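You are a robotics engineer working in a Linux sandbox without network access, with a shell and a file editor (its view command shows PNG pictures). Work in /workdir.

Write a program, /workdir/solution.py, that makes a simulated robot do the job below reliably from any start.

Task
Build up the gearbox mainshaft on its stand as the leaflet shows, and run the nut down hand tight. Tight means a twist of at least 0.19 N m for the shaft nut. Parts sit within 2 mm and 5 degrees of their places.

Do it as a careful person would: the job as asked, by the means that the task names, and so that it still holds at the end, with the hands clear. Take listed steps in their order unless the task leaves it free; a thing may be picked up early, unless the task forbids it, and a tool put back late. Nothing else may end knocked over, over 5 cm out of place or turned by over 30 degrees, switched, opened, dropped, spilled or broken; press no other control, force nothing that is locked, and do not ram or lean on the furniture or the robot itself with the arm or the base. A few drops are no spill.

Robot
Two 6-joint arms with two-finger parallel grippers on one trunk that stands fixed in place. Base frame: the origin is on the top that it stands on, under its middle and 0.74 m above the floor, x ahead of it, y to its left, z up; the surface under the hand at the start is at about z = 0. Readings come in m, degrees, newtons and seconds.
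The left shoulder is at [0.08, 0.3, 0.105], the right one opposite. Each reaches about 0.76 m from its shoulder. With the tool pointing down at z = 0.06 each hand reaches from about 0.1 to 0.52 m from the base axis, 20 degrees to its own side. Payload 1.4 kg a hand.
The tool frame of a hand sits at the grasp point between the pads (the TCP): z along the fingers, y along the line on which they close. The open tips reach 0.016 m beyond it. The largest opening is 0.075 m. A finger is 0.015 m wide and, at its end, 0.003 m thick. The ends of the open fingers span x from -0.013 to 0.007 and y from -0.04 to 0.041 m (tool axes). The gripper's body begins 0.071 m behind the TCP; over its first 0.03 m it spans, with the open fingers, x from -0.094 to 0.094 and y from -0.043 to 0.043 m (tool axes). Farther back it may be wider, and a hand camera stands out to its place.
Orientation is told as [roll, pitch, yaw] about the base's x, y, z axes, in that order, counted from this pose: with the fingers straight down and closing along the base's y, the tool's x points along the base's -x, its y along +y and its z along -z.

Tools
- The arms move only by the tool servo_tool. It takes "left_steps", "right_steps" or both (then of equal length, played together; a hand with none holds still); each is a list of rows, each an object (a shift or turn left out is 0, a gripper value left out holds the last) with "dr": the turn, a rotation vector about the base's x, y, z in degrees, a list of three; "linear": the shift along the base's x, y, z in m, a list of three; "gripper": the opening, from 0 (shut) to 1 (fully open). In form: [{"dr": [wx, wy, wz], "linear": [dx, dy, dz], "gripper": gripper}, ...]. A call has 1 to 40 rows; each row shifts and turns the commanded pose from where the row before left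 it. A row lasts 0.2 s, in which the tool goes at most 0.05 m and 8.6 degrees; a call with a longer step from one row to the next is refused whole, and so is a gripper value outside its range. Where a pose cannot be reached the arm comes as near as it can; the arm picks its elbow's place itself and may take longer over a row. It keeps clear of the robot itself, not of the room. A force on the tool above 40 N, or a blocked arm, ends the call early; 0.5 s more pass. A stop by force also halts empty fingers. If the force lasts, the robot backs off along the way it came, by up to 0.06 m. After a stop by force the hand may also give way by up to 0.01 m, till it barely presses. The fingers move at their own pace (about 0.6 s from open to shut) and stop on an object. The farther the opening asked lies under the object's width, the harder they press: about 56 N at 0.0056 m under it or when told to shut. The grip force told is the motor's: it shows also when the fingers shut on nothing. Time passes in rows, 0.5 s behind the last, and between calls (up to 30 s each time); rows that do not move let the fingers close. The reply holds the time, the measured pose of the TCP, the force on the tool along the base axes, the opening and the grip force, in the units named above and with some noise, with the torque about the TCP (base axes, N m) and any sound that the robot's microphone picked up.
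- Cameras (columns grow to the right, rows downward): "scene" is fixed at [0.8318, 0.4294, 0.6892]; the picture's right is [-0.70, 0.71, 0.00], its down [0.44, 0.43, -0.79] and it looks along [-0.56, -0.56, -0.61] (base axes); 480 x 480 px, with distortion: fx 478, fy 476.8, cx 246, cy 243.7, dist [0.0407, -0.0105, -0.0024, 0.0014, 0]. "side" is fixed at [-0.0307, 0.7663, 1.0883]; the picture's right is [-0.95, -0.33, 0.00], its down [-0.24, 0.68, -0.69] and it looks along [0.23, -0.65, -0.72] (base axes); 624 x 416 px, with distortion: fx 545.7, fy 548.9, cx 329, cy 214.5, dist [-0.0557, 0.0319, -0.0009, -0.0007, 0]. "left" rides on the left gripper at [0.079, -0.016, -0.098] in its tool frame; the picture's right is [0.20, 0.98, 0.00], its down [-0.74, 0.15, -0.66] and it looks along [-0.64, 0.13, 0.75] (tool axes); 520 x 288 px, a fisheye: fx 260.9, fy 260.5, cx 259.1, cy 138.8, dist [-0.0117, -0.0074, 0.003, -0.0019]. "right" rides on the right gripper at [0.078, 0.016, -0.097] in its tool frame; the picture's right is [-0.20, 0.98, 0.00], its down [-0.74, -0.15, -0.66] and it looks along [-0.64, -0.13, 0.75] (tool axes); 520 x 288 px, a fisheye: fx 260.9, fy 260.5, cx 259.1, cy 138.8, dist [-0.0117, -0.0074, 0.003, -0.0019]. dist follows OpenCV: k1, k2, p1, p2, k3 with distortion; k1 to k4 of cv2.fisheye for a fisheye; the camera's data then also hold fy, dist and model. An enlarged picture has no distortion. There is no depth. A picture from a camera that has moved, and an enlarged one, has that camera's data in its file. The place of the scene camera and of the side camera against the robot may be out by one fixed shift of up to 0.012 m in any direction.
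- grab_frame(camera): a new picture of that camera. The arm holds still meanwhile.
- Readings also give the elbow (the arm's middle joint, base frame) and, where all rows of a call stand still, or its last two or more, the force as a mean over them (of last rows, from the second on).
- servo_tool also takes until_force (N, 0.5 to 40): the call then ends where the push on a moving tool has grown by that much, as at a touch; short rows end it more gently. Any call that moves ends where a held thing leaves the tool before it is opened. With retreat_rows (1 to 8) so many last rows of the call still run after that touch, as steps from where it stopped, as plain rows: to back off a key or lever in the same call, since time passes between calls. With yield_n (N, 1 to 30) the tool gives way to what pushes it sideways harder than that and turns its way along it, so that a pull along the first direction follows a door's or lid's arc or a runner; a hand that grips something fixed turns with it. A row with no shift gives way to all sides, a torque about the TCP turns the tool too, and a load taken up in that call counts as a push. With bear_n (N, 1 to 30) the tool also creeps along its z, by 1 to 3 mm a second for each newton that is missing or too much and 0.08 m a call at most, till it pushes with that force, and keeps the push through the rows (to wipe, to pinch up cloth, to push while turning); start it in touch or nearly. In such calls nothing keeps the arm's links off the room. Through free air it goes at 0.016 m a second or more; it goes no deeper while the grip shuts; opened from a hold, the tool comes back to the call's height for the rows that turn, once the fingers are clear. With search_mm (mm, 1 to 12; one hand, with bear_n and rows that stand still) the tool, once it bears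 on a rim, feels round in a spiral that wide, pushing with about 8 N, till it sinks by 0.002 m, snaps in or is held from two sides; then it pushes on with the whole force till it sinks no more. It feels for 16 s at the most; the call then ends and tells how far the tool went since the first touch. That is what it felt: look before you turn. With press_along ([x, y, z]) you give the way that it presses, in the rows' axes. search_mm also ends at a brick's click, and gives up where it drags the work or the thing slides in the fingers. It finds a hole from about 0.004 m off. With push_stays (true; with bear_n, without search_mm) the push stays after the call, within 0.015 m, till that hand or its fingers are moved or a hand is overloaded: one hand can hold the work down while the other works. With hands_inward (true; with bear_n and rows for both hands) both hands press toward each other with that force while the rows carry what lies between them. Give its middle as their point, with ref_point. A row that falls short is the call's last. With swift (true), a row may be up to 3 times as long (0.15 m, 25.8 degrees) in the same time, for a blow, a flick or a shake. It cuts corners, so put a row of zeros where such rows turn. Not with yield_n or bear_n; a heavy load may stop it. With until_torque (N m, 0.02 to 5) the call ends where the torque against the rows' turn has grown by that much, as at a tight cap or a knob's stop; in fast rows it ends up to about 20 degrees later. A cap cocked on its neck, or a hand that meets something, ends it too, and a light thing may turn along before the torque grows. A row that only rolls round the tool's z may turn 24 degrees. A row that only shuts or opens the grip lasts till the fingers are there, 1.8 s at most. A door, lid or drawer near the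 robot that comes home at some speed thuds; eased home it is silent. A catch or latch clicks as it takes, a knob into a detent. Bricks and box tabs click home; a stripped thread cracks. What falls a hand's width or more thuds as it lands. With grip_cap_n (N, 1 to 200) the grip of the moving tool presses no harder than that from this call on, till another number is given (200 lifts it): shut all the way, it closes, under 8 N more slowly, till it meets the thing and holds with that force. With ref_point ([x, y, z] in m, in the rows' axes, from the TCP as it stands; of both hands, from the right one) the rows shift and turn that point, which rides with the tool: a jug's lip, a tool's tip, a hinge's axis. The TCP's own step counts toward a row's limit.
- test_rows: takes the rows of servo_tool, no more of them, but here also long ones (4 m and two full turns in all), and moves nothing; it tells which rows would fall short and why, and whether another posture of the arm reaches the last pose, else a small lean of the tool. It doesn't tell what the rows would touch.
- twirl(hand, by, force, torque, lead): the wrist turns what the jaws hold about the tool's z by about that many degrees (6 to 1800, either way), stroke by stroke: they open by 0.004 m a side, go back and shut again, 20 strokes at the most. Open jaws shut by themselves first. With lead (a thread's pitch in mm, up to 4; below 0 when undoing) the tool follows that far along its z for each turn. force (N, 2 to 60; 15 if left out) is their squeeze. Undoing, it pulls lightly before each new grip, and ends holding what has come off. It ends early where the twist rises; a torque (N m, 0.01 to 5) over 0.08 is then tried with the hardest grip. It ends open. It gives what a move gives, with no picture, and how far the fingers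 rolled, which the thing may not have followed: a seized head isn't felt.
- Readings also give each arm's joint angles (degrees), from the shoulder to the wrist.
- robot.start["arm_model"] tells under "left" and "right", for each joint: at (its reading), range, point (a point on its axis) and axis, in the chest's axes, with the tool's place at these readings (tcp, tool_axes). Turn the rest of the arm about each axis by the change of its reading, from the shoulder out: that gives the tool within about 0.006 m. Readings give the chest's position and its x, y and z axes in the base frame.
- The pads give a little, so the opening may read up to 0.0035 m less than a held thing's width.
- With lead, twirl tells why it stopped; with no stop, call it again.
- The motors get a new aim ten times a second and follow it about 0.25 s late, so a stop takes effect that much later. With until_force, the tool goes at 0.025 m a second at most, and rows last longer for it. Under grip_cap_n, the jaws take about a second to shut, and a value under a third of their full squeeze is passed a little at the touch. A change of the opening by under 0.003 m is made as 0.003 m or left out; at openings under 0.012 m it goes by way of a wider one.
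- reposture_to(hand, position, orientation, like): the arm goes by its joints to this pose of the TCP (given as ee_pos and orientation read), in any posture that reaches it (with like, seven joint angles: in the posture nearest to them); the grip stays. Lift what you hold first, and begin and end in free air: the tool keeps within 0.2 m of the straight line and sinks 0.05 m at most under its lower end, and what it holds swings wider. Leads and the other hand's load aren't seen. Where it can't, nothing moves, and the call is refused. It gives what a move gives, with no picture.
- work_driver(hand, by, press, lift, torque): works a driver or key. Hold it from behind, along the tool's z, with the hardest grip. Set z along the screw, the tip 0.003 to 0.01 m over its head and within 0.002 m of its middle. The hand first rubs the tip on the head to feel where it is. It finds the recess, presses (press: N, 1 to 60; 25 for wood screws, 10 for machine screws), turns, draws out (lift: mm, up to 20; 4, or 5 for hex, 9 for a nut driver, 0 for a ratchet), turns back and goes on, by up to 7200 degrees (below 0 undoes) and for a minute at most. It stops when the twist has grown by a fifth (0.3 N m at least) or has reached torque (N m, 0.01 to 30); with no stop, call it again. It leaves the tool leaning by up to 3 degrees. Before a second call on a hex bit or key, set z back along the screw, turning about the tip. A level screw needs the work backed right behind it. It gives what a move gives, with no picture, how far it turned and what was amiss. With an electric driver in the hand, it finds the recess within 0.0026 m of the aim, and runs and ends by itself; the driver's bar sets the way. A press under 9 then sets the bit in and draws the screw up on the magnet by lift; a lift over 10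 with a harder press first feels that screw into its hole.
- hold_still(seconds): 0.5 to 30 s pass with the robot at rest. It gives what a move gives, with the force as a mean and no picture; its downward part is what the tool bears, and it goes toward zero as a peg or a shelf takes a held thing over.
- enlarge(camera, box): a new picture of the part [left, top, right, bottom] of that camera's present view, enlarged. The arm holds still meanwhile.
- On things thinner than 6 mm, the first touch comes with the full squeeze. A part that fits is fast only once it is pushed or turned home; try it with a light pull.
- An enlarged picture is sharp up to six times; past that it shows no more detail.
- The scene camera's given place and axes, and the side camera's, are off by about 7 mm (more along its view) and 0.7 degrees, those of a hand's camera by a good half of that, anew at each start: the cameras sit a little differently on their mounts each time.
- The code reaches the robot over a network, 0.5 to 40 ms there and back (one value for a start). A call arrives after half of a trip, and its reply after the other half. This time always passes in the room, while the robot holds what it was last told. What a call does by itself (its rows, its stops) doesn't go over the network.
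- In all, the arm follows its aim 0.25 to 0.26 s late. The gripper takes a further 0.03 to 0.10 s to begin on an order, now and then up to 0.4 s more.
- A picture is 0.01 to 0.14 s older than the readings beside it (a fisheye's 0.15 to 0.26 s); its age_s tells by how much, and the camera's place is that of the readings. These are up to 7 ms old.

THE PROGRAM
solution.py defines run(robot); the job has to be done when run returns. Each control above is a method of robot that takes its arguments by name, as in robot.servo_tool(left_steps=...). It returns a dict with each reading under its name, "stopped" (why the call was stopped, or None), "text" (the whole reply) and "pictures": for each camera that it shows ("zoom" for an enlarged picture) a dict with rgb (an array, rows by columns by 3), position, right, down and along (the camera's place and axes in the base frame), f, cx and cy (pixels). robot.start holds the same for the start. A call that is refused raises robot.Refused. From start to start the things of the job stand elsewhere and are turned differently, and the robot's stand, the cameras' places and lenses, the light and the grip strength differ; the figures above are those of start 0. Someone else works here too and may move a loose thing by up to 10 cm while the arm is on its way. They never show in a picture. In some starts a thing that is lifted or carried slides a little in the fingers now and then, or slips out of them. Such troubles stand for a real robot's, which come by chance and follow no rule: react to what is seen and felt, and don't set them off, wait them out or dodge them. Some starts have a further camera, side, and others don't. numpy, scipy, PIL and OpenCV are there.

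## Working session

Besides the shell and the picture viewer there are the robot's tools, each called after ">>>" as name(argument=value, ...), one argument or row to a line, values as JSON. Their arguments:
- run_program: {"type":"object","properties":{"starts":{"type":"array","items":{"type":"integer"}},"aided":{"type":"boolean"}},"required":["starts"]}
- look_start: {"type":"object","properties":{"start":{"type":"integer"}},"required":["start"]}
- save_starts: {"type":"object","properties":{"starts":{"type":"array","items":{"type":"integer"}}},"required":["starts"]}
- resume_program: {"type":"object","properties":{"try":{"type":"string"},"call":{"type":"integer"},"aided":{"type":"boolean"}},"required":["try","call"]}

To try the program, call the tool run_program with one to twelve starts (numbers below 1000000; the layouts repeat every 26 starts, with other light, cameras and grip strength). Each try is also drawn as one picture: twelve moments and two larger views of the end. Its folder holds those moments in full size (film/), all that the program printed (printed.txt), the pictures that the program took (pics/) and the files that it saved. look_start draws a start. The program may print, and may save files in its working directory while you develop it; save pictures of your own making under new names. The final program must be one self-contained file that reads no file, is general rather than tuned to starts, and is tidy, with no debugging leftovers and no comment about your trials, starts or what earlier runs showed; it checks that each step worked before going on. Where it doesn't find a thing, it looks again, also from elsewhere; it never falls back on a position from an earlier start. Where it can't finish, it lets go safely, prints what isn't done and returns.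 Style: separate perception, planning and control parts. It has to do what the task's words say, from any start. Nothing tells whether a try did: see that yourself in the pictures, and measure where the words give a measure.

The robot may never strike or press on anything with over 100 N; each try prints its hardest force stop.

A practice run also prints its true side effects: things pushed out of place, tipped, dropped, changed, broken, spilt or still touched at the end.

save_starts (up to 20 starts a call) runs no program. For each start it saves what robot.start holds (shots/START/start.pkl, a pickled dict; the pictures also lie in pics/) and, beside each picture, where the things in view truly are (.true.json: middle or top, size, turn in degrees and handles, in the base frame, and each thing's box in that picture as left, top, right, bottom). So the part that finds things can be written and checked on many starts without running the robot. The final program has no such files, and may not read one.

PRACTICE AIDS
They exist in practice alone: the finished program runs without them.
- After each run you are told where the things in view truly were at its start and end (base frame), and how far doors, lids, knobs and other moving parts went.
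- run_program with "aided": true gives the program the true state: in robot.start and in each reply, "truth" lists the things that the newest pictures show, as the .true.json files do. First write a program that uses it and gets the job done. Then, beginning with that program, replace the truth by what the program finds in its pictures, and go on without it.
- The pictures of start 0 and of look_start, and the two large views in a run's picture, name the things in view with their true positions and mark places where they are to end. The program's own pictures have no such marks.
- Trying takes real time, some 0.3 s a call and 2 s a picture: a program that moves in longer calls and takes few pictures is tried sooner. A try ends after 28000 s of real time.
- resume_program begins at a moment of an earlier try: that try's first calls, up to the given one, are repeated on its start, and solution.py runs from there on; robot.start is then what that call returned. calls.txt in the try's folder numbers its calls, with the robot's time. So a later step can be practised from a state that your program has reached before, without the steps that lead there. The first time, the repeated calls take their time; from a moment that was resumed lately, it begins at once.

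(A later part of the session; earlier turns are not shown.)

>>> run_program(
  starts=[232,233,234,235,236,237,238,239,240,241,242,243],
)

```text
start 232: the program ran to its end; ended at 1369 s after 1337 calls; force stops 1, the hardest at 41 N; side effects: none; picture: runs/035_start232/film.png
truly, at the start (base frame, m): thrust washer middle [0.239, 0.157, 0.019], turned -94.0 degrees; large needle bearing middle [0.182, -0.398, 0.014], turned 33.0 degrees; large gear middle [0.128, -0.027, 0.014], turned 103.0 degrees; synchro ring middle [0.232, 0.072, 0.02], turned -94.0 degrees; synchro hub middle [0.396, -0.026, 0.008], turned 169.0 degrees; selector sleeve middle [0.311, 0.261, 0.012], turned 177.0 degrees; synchro ring middle [0.226, -0.013, 0.02], turned -94.0 degrees; small needle bearing middle [0.363, -0.249, 0.013], turned -35.0 degrees; small gear middle [0.196, -0.296, 0.013], turned -105.0 degrees; spacer middle [0.108, -0.159, 0.006], turned 169.0 degrees; ball bearing middle [0.266, -0.552, 0.007], turned -61.0 degrees; shaft nut middle [0.324, -0.043, 0.008], turned 178.0 degrees; leaflet middle [0.615, -0.209, 0.133], turned -87.0 degrees; parts board middle [0.232, 0.072, 0.008], turned -94.0 degrees
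truly, at the end (base frame, m): large needle bearing middle [0.3, -0.15, 0.069], turned 133.0 degrees; large gear middle [0.3, -0.15, 0.069], turned -27.0 degrees; synchro ring middle [0.3, -0.15, 0.079], turned -147.0 degrees; synchro hub middle [0.3, -0.15, 0.091], turned 150.0 degrees; selector sleeve middle [0.3, -0.15, 0.09], turned 110.0 degrees; synchro ring middle [0.3, -0.15, 0.103], turned -141.0 degrees; small needle bearing middle [0.3, -0.15, 0.112], turned -53.0 degrees; small gear middle [0.3, -0.15, 0.112], turned -38.0 degrees; spacer middle [0.3, -0.15, 0.131], turned 159.0 degrees; ball bearing middle [0.3, -0.15, 0.144], turned 23.0 degrees; shaft nut middle [0.3, -0.15, 0.16], turned 93.0 degrees
The mainshaft is built up and its nut is tight.

start 233: the program ran to its end; ended at 1458 s after 1379 calls; force stops 1, the hardest at 49 N; side effects: none; picture: runs/035_start233/film.png
truly, at the start (base frame, m): thrust washer middle [0.249, 0.137, 0.019], turned -97.0 degrees; large needle bearing middle [0.196, -0.218, 0.014], turned -52.0 degrees; large gear middle [0.056, -0.128, 0.014], turned -164.0 degrees; synchro ring middle [0.238, 0.052, 0.02], turned -97.0 degrees; synchro hub middle [0.393, -0.077, 0.008], turned 42.0 degrees; selector sleeve middle [0.474, 0.072, 0.012], turned -139.0 degrees; synchro ring middle [0.227, -0.032, 0.02], turned -97.0 degrees; small needle bearing middle [0.132, -0.196, 0.013], turned -49.0 degrees; small gear middle [0.202, -0.349, 0.013], turned -119.0 degrees; spacer middle [0.298, -0.545, 0.006], turned 173.0 degrees; ball bearing middle [0.395, -0.408, 0.007], turned -149.0 degrees; shaft nut middle [0.379, 0.013, 0.008], turned 115.0 degrees; leaflet middle [0.612, -0.216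, 0.133], turned -81.0 degrees; parts board middle [0.238, 0.052, 0.008], turned -97.0 degrees
truly, at the end (base frame, m): thrust washer middle [0.3, -0.2, 0.053], turned -160.0 degrees; large needle bearing middle [0.3, -0.2, 0.069], turned -32.0 degrees; large gear middle [0.3, -0.2, 0.069], turned 156.0 degrees; synchro ring middle [0.3, -0.2, 0.079], turned -157.0 degrees; synchro hub middle [0.3, -0.2, 0.091], turned 30.0 degrees; selector sleeve middle [0.3, -0.2, 0.09], turned -150.0 degrees; synchro ring middle [0.3, -0.2, 0.103], turned -152.0 degrees; small needle bearing middle [0.3, -0.2, 0.112], turned -41.0 degrees; small gear middle [0.3, -0.2, 0.112], turned -36.0 degrees; spacer middle [0.3, -0.2, 0.131], turned -119.0 degrees; ball bearing middle [0.3, -0.2, 0.144], turned -109.0 degrees; shaft nut middle [0.3, -0.2, 0.16], turned 27.0 degrees
The mainshaft is built up and its nut is tight.

start 234: the program ran to its end; ended at 1341 s after 1259 calls; force stops 0; side effects: none; picture: runs/035_start234/film.png
truly, at the start (base frame, m): thrust washer middle [0.238, 0.092, 0.019], turned -89.0 degrees; large needle bearing middle [0.383, -0.3, 0.014], turned 83.0 degrees; large gear middle [0.467, 0.248, 0.014], turned 52.0 degrees; synchro ring middle [0.24, 0.007, 0.02], turned -89.0 degrees; synchro hub middle [0.148, -0.418, 0.008], turned 106.0 degrees; selector sleeve middle [0.389, 0.028, 0.012], turned 173.0 degrees; synchro ring middle [0.242, -0.078, 0.02], turned -89.0 degrees; small needle bearing middle [0.417, -0.136, 0.013], turned -39.0 degrees; small gear middle [0.402, -0.405, 0.013], turned -116.0 degrees; spacer middle [0.258, -0.319, 0.006], turned -91.0 degrees; ball bearing middle [0.167, -0.312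, 0.007], turned 134.0 degrees; shaft nut middle [0.121, 0.077, 0.008], turned -107.0 degrees; leaflet middle [0.61, -0.203, 0.133], turned -100.0 degrees; parts board middle [0.24, 0.007, 0.008], turned -89.0 degrees
truly, at the end (base frame, m): thrust washer middle [0.3, -0.2, 0.053], turned -168.0 degrees; large needle bearing middle [0.3, -0.2, 0.069], turned 88.0 degrees; large gear middle [0.3, -0.2, 0.069], turned -75.0 degrees; synchro ring middle [0.3, -0.2, 0.079], turned -155.0 degrees; synchro hub middle [0.3, -0.2, 0.091], turned 150.0 degrees; selector sleeve middle [0.3, -0.2, 0.09], turned 150.0 degrees; synchro ring middle [0.3, -0.2, 0.103], turned -146.0 degrees; small gear middle [0.3, -0.2, 0.112], turned -77.0 degrees; spacer middle [0.3, -0.2, 0.131], turned -33.0 degrees; ball bearing middle [0.3, -0.2, 0.144], turned -133.0 degrees; shaft nut middle [0.3, -0.2, 0.16], turned 101.0 degrees
the ball bearing is not where it was; trying again
The mainshaft is built up and its nut is tight.

start 235: the program ran to its end; ended at 1351 s after 1288 calls; force stops 0; side effects: none; picture: runs/035_start235/film.png
truly, at the start (base frame, m): thrust washer middle [0.244, 0.272, 0.019], turned -114.0 degrees; large needle bearing middle [0.097, -0.115, 0.014], turned -39.0 degrees; large gear middle [0.13, -0.001, 0.014], turned 38.0 degrees; synchro ring middle [0.209, 0.195, 0.02], turned -114.0 degrees; synchro hub middle [0.354, -0.161, 0.008], turned 88.0 degrees; selector sleeve middle [0.382, 0.086, 0.012], turned 53.0 degrees; synchro ring middle [0.174, 0.118, 0.02], turned -114.0 degrees; small needle bearing middle [0.274, -0.137, 0.013], turned -97.0 degrees; small gear middle [0.277, -0.275, 0.013], turned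 -65.0 degrees; spacer middle [0.466, -0.265, 0.006], turned -123.0 degrees; ball bearing middle [0.164, -0.206, 0.007], turned 2.0 degrees; shaft nut middle [0.34, 0.256, 0.008], turned -38.0 degrees; parts board middle [0.209, 0.195, 0.008], turned -114.0 degrees; leaflet middle [0.552, 0.095, 0.133], turned -88.0 degrees
truly, at the end (base frame, m): thrust washer middle [0.3, 0.0, 0.053], turned 148.0 degrees; large needle bearing middle [0.3, 0.0, 0.069], turned -32.0 degrees; large gear middle [0.3, 0.0, 0.069], turned 13.0 degrees; synchro ring middle [0.3, 0.0, 0.079], turned -62.0 degrees; synchro hub middle [0.3, 0.0, 0.091], turned 89.0 degrees; selector sleeve middle [0.3, 0.0, 0.09], turned 10.0 degrees; synchro ring middle [0.3, 0.0, 0.103], turned -59.0 degrees; small needle bearing middle [0.3, 0.0, 0.112], turned -83.0 degrees; small gear middle [0.3, 0.0, 0.112], turned -2.0 degrees; spacer middle [0.3, 0.0, 0.131], turned -77.0 degrees; ball bearing middle [0.3, 0.0, 0.144], turned 31.0 degrees; shaft nut middle [0.3, 0.0, 0.16], turned -152.0 degrees; parts board middle [0.209, 0.195, 0.008], turned -114.0 degrees
The mainshaft is built up and its nut is tight.

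start 236: the program ran to its end; ended at 1319 s after 1284 calls; force stops 0; side effects: none; picture: runs/035_start236/film.png
truly, at the start (base frame, m): thrust washer middle [0.122, 0.068, 0.019], turned -97.0 degrees; large needle bearing middle [0.348, -0.47, 0.014], turned -156.0 degrees; large gear middle [0.375, -0.033, 0.014], turned 146.0 degrees; synchro ring middle [0.112, -0.016, 0.02], turned -97.0 degrees; synchro hub middle [0.259, -0.316, 0.008], turned -33.0 degrees; selector sleeve middle [0.437, 0.174, 0.012], turned 149.0 degrees; synchro ring middle [0.101, -0.101, 0.02], turned -97.0 degrees; small needle bearing middle [0.33, -0.333, 0.013], turned -64.0 degrees; small gear middle [0.409, -0.379, 0.013], turned -57.0 degrees; spacer middle [0.129, -0.231, 0.006], turned 8.0 degrees; ball bearing middle [0.171, -0.553, 0.007], turned -146.0 degrees; shaft nut middle [0.221, 0.158, 0.008], turned -30.0 degrees; leaflet middle [0.608, -0.147, 0.133], turned -81.0 degrees; parts board middle [0.112, -0.016, 0.008], turned -97.0 degrees
truly, at the end (base frame, m): thrust washer middle [0.3, -0.2, 0.053], turned -164.0 degrees; large needle bearing middle [0.3, -0.2, 0.069], turned -123.0 degrees; large gear middle [0.3, -0.2, 0.069], turned 129.0 degrees; synchro ring middle [0.3, -0.2, 0.079], turned -157.0 degrees; synchro hub middle [0.3, -0.2, 0.091], turned 30.0 degrees; selector sleeve middle [0.3, -0.2, 0.09], turned 110.0 degrees; synchro ring middle [0.3, -0.2, 0.103], turned -134.0 degrees; small needle bearing middle [0.3, -0.2, 0.112], turned -34.0 degrees; small gear middle [0.3, -0.2, 0.112], turned -22.0 degrees; spacer middle [0.3, -0.2, 0.131], turned 6.0 degrees; ball bearing middle [0.3, -0.2, 0.144],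 turned -58.0 degrees; shaft nut middle [0.3, -0.2, 0.16], turned -139.0 degrees
The mainshaft is built up and its nut is tight.

start 237: the program ran to its end; ended at 1411 s after 1341 calls; force stops 1, the hardest at 40 N; side effects: none; picture: runs/035_start237/film.png
truly, at the start (base frame, m): thrust washer middle [0.143, 0.182, 0.019], turned -58.0 degrees; large needle bearing middle [0.44, -0.184, 0.014], turned 103.0 degrees; large gear middle [0.436, 0.337, 0.014], turned 103.0 degrees; synchro ring middle [0.188, 0.11, 0.02], turned -58.0 degrees; synchro hub middle [0.338, 0.095, 0.008], turned -54.0 degrees; selector sleeve middle [0.483, 0.21, 0.012], turned -93.0 degrees; synchro ring middle [0.233, 0.037, 0.02], turned -58.0 degrees; small needle bearing middle [0.168, -0.207, 0.013], turned -87.0 degrees; small gear middle [0.225, -0.351, 0.013], turned -59.0 degrees; spacer middle [0.324, -0.287, 0.006], turned -122.0 degrees; ball bearing middle [0.175, -0.104, 0.007], turned 159.0 degrees; shaft nut middle [0.364, 0.216, 0.008], turned -150.0 degrees; leaflet middle [0.594, -0.071, 0.133], turned -93.0 degrees; parts board middle [0.188, 0.11, 0.008], turned -58.0 degrees
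truly, at the end (base frame, m): thrust washer middle [0.3, -0.1, 0.053], turned -133.0 degrees; large needle bearing middle [0.3, -0.1, 0.069], turned 124.0 degrees; large gear middle [0.3, -0.1, 0.069], turned 38.0 degrees; synchro ring middle [0.3, -0.1, 0.079], turned -129.0 degrees; synchro hub middle [0.3, -0.1, 0.091], turned -90.0 degrees; selector sleeve middle [0.3, -0.1, 0.09], turned -130.0 degrees; synchro ring middle [0.3, -0.1, 0.103], turned -110.0 degrees; small needle bearing middle [0.3, -0.1, 0.112], turned -7.0 degrees; small gear middle [0.3, -0.1, 0.112], turned 28.0 degrees; spacer middle [0.3, -0.1, 0.131], turned -86.0 degrees; ball bearing middle [0.3, -0.1, 0.144], turned 159.0 degrees; shaft nut middle [0.3, -0.1, 0.16], turned 58.0 degrees; parts board middle [0.188, 0.11, 0.008], turned -58.0 degrees
The mainshaft is built up and its nut is tight.

start 238: the program ran to its end; ended at 1441 s after 1360 calls; force stops 0; side effects: none; picture: runs/035_start238/film.png
truly, at the start (base frame, m): thrust washer middle [0.247, 0.209, 0.019], turned -103.0 degrees; large needle bearing middle [0.306, -0.423, 0.014], turned 39.0 degrees; large gear middle [0.093, 0.084, 0.014], turned 97.0 degrees; synchro ring middle [0.228, 0.126, 0.02], turned -103.0 degrees; synchro hub middle [0.229, -0.428, 0.008], turned -142.0 degrees; selector sleeve middle [0.376, 0.226, 0.012], turned -164.0 degrees; synchro ring middle [0.208, 0.043, 0.02], turned -103.0 degrees; small needle bearing middle [0.399, -0.401, 0.013], turned -5.0 degrees; small gear middle [0.307, -0.28, 0.013], turned -111.0 degrees; spacer middle [0.199, -0.099, 0.006], turned -64.0 degrees; ball bearing middle [0.421, -0.168, 0.007], turned -79.0 degrees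; shaft nut middle [0.437, -0.065, 0.008], turned 152.0 degrees; parts board middle [0.228, 0.126, 0.008], turned -103.0 degrees; leaflet middle [0.586, -0.021, 0.133], turned -90.0 degrees
truly, at the end (base frame, m): thrust washer middle [0.3, -0.1, 0.053], turned -73.0 degrees; large needle bearing middle [0.3, -0.1, 0.069], turned 104.0 degrees; large gear middle [0.3, -0.1, 0.069], turned 8.0 degrees; synchro ring middle [0.3, -0.1, 0.079], turned -140.0 degrees; synchro hub middle [0.3, -0.1, 0.091], turned -30.0 degrees; selector sleeve middle [0.3, -0.1, 0.09], turned 150.0 degrees; synchro ring middle [0.3, -0.1, 0.103], turned -138.0 degrees; small needle bearing middle [0.3, -0.1, 0.112], turned 20.0 degrees; small gear middle [0.3, -0.1, 0.112], turned -76.0 degrees; spacer middle [0.3, -0.1, 0.131], turned -51.0 degrees; ball bearing middle [0.3, -0.1, 0.144], turned -27.0 degrees; shaft nut middle [0.3, -0.1, 0.16], turned 59.0 degrees; parts board middle [0.228, 0.126, 0.008], turned -103.0 degrees
the right hand was stopped (stopped in row 8 (right hand): the held thing left the tool; the commanded pose is now the measured one); trying again
the ball bearing is not where it was; trying again
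The mainshaft is built up and its nut is tight.

start 239: the program ran to its end; ended at 1342 s after 1280 calls; force stops 0; side effects: none; picture: runs/035_start239/film.png
truly, at the start (base frame, m): thrust washer middle [0.119, 0.08, 0.019], turned -93.0 degrees; large needle bearing middle [0.281, -0.338, 0.014], turned -93.0 degrees; large gear middle [0.351, -0.029, 0.014], turned 39.0 degrees; synchro ring middle [0.115, -0.005, 0.02], turned -93.0 degrees; synchro hub middle [0.417, -0.499, 0.008], turned 137.0 degrees; selector sleeve middle [0.439, -0.208, 0.012], turned -158.0 degrees; synchro ring middle [0.11, -0.09, 0.02], turned -93.0 degrees; small needle bearing middle [0.158, -0.273, 0.013], turned -165.0 degrees; small gear middle [0.437, -0.382, 0.013], turned -84.0 degrees; spacer middle [0.409, -0.292, 0.006], turned 119.0 degrees; ball bearing middle [0.296, -0.605, 0.007], turned 113.0 degrees; shaft nut middle [0.426, 0.082, 0.008], turned -102.0 degrees; leaflet middle [0.607, -0.19, 0.133], turned -93.0 degrees; parts board middle [0.115, -0.005, 0.008], turned -93.0 degrees
truly, at the end (base frame, m): thrust washer middle [0.3, -0.2, 0.053], turned -166.0 degrees; large needle bearing middle [0.3, -0.2, 0.069], turned -61.0 degrees; large gear middle [0.3, -0.2, 0.069], turned 19.0 degrees; synchro ring middle [0.3, -0.2, 0.079], turned -159.0 degrees; synchro hub middle [0.3, -0.2, 0.091], turned -151.0 degrees; selector sleeve middle [0.3, -0.2, 0.09], turned -171.0 degrees; synchro ring middle [0.3, -0.2, 0.103], turned -134.0 degrees; small needle bearing middle [0.3, -0.2, 0.112], turned -78.0 degrees; small gear middle [0.3, -0.2, 0.112], turned -49.0 degrees; spacer middle [0.3, -0.2, 0.131], turned 130.0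 degrees; ball bearing middle [0.3, -0.2, 0.144], turned -172.0 degrees; shaft nut middle [0.3, -0.2, 0.16], turned 161.0 degrees
The mainshaft is built up and its nut is tight.

start 240: the program ran to its end; ended at 1341 s after 1318 calls; force stops 0; side effects: none; picture: runs/035_start240/film.png
truly, at the start (base frame, m): thrust washer middle [0.261, 0.243, 0.019], turned -114.0 degrees; large needle bearing middle [0.195, -0.529, 0.014], turned 66.0 degrees; large gear middle [0.151, -0.082, 0.014], turned 109.0 degrees; synchro ring middle [0.226, 0.166, 0.02], turned -114.0 degrees; synchro hub middle [0.37, -0.2, 0.008], turned 118.0 degrees; selector sleeve middle [0.416, 0.098, 0.012], turned -100.0 degrees; synchro ring middle [0.191, 0.088, 0.02], turned -114.0 degrees; small needle bearing middle [0.396, -0.039, 0.013], turned 79.0 degrees; small gear middle [0.336, -0.295, 0.013], turned -105.0 degrees; spacer middle [0.294, -0.209, 0.006], turned -31.0 degrees; ball bearing middle [0.43, -0.327, 0.007], turned 41.0 degrees; shaft nut middle [0.534, 0.283, 0.008], turned -50.0 degrees; parts board middle [0.226, 0.166, 0.008], turned -114.0 degrees; leaflet middle [0.6, -0.027, 0.133], turned -94.0 degrees
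truly, at the end (base frame, m): thrust washer middle [0.3, -0.1, 0.053], turned 137.0 degrees; large needle bearing middle [0.3, -0.1, 0.069], turned -155.0 degrees; large gear middle [0.3, -0.1, 0.069], turned 110.0 degrees; synchro ring middle [0.3, -0.1, 0.079], turned -144.0 degrees; synchro hub middle [0.3, -0.1, 0.091], turned 150.0 degrees; selector sleeve middle [0.3, -0.1, 0.09], turned -110.0 degrees; synchro ring middle [0.3, -0.1, 0.103], turned -146.0 degrees; small needle bearing middle [0.3, -0.1, 0.112], turned 102.0 degrees; small gear middle [0.3, -0.1, 0.112], turned -66.0 degrees; spacer middle [0.3, -0.1, 0.131], turned -13.0 degrees; ball bearing middle [0.3, -0.1, 0.144], turned 86.0 degrees; shaft nut middle [0.3, -0.1, 0.16], turned -160.0 degrees; parts board middle [0.226, 0.166, 0.008], turned -114.0 degrees
The mainshaft is built up and its nut is tight.

start 241: the program ran to its end; ended at 1329 s after 1245 calls; force stops 0; side effects: none; picture: runs/035_start241/film.png
truly, at the start (base frame, m): thrust washer middle [0.233, 0.128, 0.019], turned -119.0 degrees; large needle bearing middle [0.391, -0.244, 0.014], turned -27.0 degrees; large gear middle [0.407, -0.009, 0.014], turned -42.0 degrees; synchro ring middle [0.192, 0.053, 0.02], turned -119.0 degrees; synchro hub middle [0.423, -0.131, 0.008], turned 164.0 degrees; selector sleeve middle [0.421, 0.215, 0.012], turned -155.0 degrees; synchro ring middle [0.152, -0.022, 0.02], turned -119.0 degrees; small needle bearing middle [0.379, -0.433, 0.013], turned -137.0 degrees; small gear middle [0.258, -0.255, 0.013], turned -106.0 degrees; spacer middle [0.101, -0.182, 0.006], turned 97.0 degrees; ball bearing middle [0.25, -0.344, 0.007], turned 65.0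 degrees; shaft nut middle [0.421, 0.074, 0.008], turned -92.0 degrees; leaflet middle [0.575, -0.059, 0.133], turned -91.0 degrees; parts board middle [0.192, 0.053, 0.008], turned -119.0 degrees
truly, at the end (base frame, m): thrust washer middle [0.3, -0.1, 0.053], turned -146.0 degrees; large needle bearing middle [0.3, -0.1, 0.069], turned 2.0 degrees; large gear middle [0.3, -0.1, 0.069], turned -22.0 degrees; synchro ring middle [0.3, -0.1, 0.079], turned -139.0 degrees; synchro hub middle [0.3, -0.1, 0.091], turned 150.0 degrees; selector sleeve middle [0.3, -0.1, 0.09], turned 150.0 degrees; synchro ring middle [0.3, -0.1, 0.103], turned -142.0 degrees; small needle bearing middle [0.3, -0.1, 0.112], turned -74.0 degrees; small gear middle [0.3, -0.1, 0.112], turned -59.0 degrees; spacer middle [0.3, -0.1, 0.131], turned 90.0 degrees; ball bearing middle [0.3, -0.1, 0.144], turned 147.0 degrees; shaft nut middle [0.3, -0.1, 0.16], turned 179.0 degrees
The mainshaft is built up and its nut is tight.

start 242: the program ran to its end; ended at 1325 s after 1244 calls; force stops 0; side effects: none; picture: runs/035_start242/film.png
truly, at the start (base frame, m): thrust washer middle [0.259, 0.209, 0.019], turned -69.0 degrees; large needle bearing middle [0.133, -0.353, 0.014], turned 138.0 degrees; large gear middle [0.424, 0.188, 0.014], turned 165.0 degrees; synchro ring middle [0.289, 0.13, 0.02], turned -69.0 degrees; synchro hub middle [0.333, -0.221, 0.008], turned -124.0 degrees; selector sleeve middle [0.429, -0.005, 0.012], turned -112.0 degrees; synchro ring middle [0.319, 0.05, 0.02], turned -69.0 degrees; small needle bearing middle [0.118, -0.152, 0.013], turned 36.0 degrees; small gear middle [0.344, -0.343, 0.013], turned -115.0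 degrees; spacer middle [0.241, -0.279, 0.006], turned 78.0 degrees; ball bearing middle [0.44, -0.448, 0.007], turned 46.0 degrees; shaft nut middle [0.18, 0.329, 0.008], turned 20.0 degrees; parts board middle [0.289, 0.13, 0.008], turned -69.0 degrees; leaflet middle [0.618, -0.104, 0.133], turned -100.0 degrees
truly, at the end (base frame, m): thrust washer middle [0.3, -0.1, 0.053], turned -62.0 degrees; large needle bearing middle [0.3, -0.1, 0.069], turned -40.0 degrees; large gear middle [0.3, -0.1, 0.069], turned 122.0 degrees; synchro ring middle [0.3, -0.1, 0.079], turned -64.0 degrees; synchro hub middle [0.3, -0.1, 0.091], turned -90.0 degrees; selector sleeve middle [0.3, -0.1, 0.09], turned -89.0 degrees; synchro ring middle [0.3, -0.1, 0.103], turned -66.0 degrees; small needle bearing middle [0.3, -0.1, 0.112], turned 37.0 degrees; small gear middle [0.3, -0.1, 0.112], turned -67.0 degrees; spacer middle [0.3, -0.1, 0.131], turned 141.0 degrees; ball bearing middle [0.3, -0.1, 0.144], turned 108.0 degrees; shaft nut middle [0.3, -0.1, 0.16], turned 175.0 degrees; parts board middle [0.289, 0.13, 0.008], turned -69.0 degrees
The mainshaft is built up and its nut is tight.

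start 243: the program ran to its end; ended at 1413 s after 1315 calls; force stops 0; side effects: none; picture: runs/035_start243/film.png
truly, at the start (base frame, m): thrust washer middle [0.204, 0.189, 0.019], turned -117.0 degrees; large needle bearing middle [0.182, -0.145, 0.014], turned -8.0 degrees; large gear middle [0.377, -0.249, 0.014], turned 166.0 degrees; synchro ring middle [0.165, 0.114, 0.02], turned -117.0 degrees; synchro hub middle [0.166, -0.075, 0.008], turned 36.0 degrees; selector sleeve middle [0.368, 0.118, 0.012], turned 160.0 degrees; synchro ring middle [0.126, 0.038, 0.02], turned -117.0 degrees; small needle bearing middle [0.398, -0.055, 0.013], turned -7.0 degrees; small gear middle [0.272, -0.248, 0.013], turned -105.0 degrees; spacer middle [0.113, -0.176, 0.006], turned 151.0 degrees; ball bearing middle [0.119, -0.406, 0.007], turned 153.0 degrees; shaft nut middle [0.163, 0.313, 0.008], turned -98.0 degrees; leaflet middle [0.592, -0.199, 0.133], turned -104.0 degrees; parts board middle [0.165, 0.114, 0.008], turned -117.0 degrees
truly, at the end (base frame, m): thrust washer middle [0.3, -0.1, 0.053], turned -143.0 degrees; large needle bearing middle [0.3, -0.1, 0.069], turned 11.0 degrees; large gear middle [0.3, -0.1, 0.069], turned -163.0 degrees; synchro ring middle [0.3, -0.1, 0.079], turned -145.0 degrees; synchro hub middle [0.3, -0.1, 0.091], turned 30.0 degrees; selector sleeve middle [0.3, -0.1, 0.09], turned 131.0 degrees; synchro ring middle [0.3, -0.1, 0.103], turned -147.0 degrees; small needle bearing middle [0.3, -0.1, 0.112], turned 35.0 degrees; small gear middle [0.3, -0.1, 0.112], turned -61.0 degrees; spacer middle [0.3, -0.1, 0.131], turned 159.0 degrees; ball bearing middle [0.3, -0.1, 0.144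], turned -165.0 degrees; shaft nut middle [0.3, -0.1, 0.16], turned 118.0 degrees; parts board middle [0.165, 0.114, 0.008], turned -117.0 degrees
The mainshaft is built up and its nut is tight.
```

```bash
cd /workdir && md5sum solution.py final_034.py runs/034_start220/solution.py runs/035_start243/solution.py && cat runs/03[45]_start*/printed.txt | sed -E 's/.*held thing left.*/SLIP-OUT/' | sort | uniq -c && grep -l "held thing left" runs/03[45]_start*/printed.txt && python3 - <<'E'
import glob,cv2,numpy as np
ims=[]
for s in range(232,244):
    f=sorted(glob.glob(f'runs/035_start{s}/pics/*zoom*.png'),key=lambda p:int(p.split('/')[-1].split('_')[0]))[-1]
    im=cv2.resize(cv2.imread(f),(260,260),interpolation=cv2.INTER_AREA)[::-1,::-1].copy()
    im=(255*(im/255.)**.75).astype(np.uint8)
    cv2.putText(im,str(s),(3,20),0,.6,(0,255,255),2); ims.append(im)
cv2.imwrite('v/end035.png',np.vstack([np.hstack(ims[k:k+4]) for k in (0,4,8)]))
E
```

```text
0f1df3befe44711d1a59b9944fc20460  solution.py
0f1df3befe44711d1a59b9944fc20460  final_034.py
0f1df3befe44711d1a59b9944fc20460  runs/034_start220/solution.py
0f1df3befe44711d1a59b9944fc20460  runs/035_start243/solution.py
      5 SLIP-OUT
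     24 The mainshaft is built up and its nut is tight.
      2 the ball bearing is not where it was; trying again
      1 the left arm cannot go that way; trying again
      1 the selector sleeve is not where it was; trying again
      1 the synchro hub is not where it was; trying again
runs/034_start220/printed.txt
runs/034_start222/printed.txt
runs/034_start231/printed.txt
runs/035_start238/printed.txt
```

View /workdir/v/end035.png

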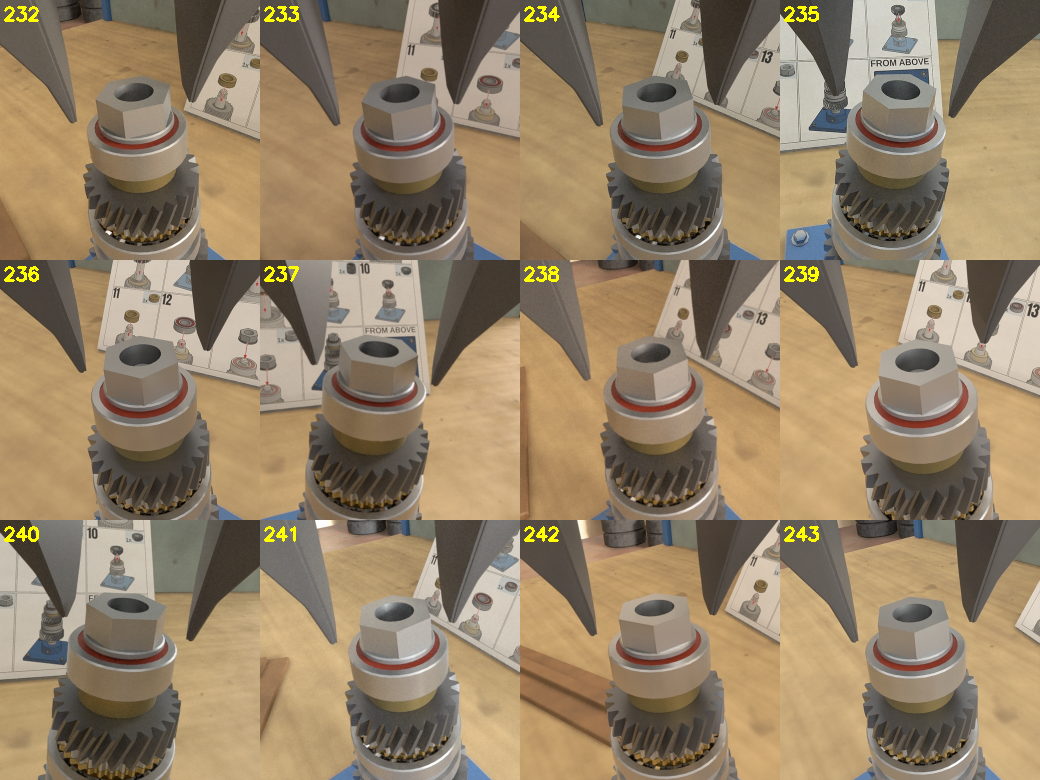

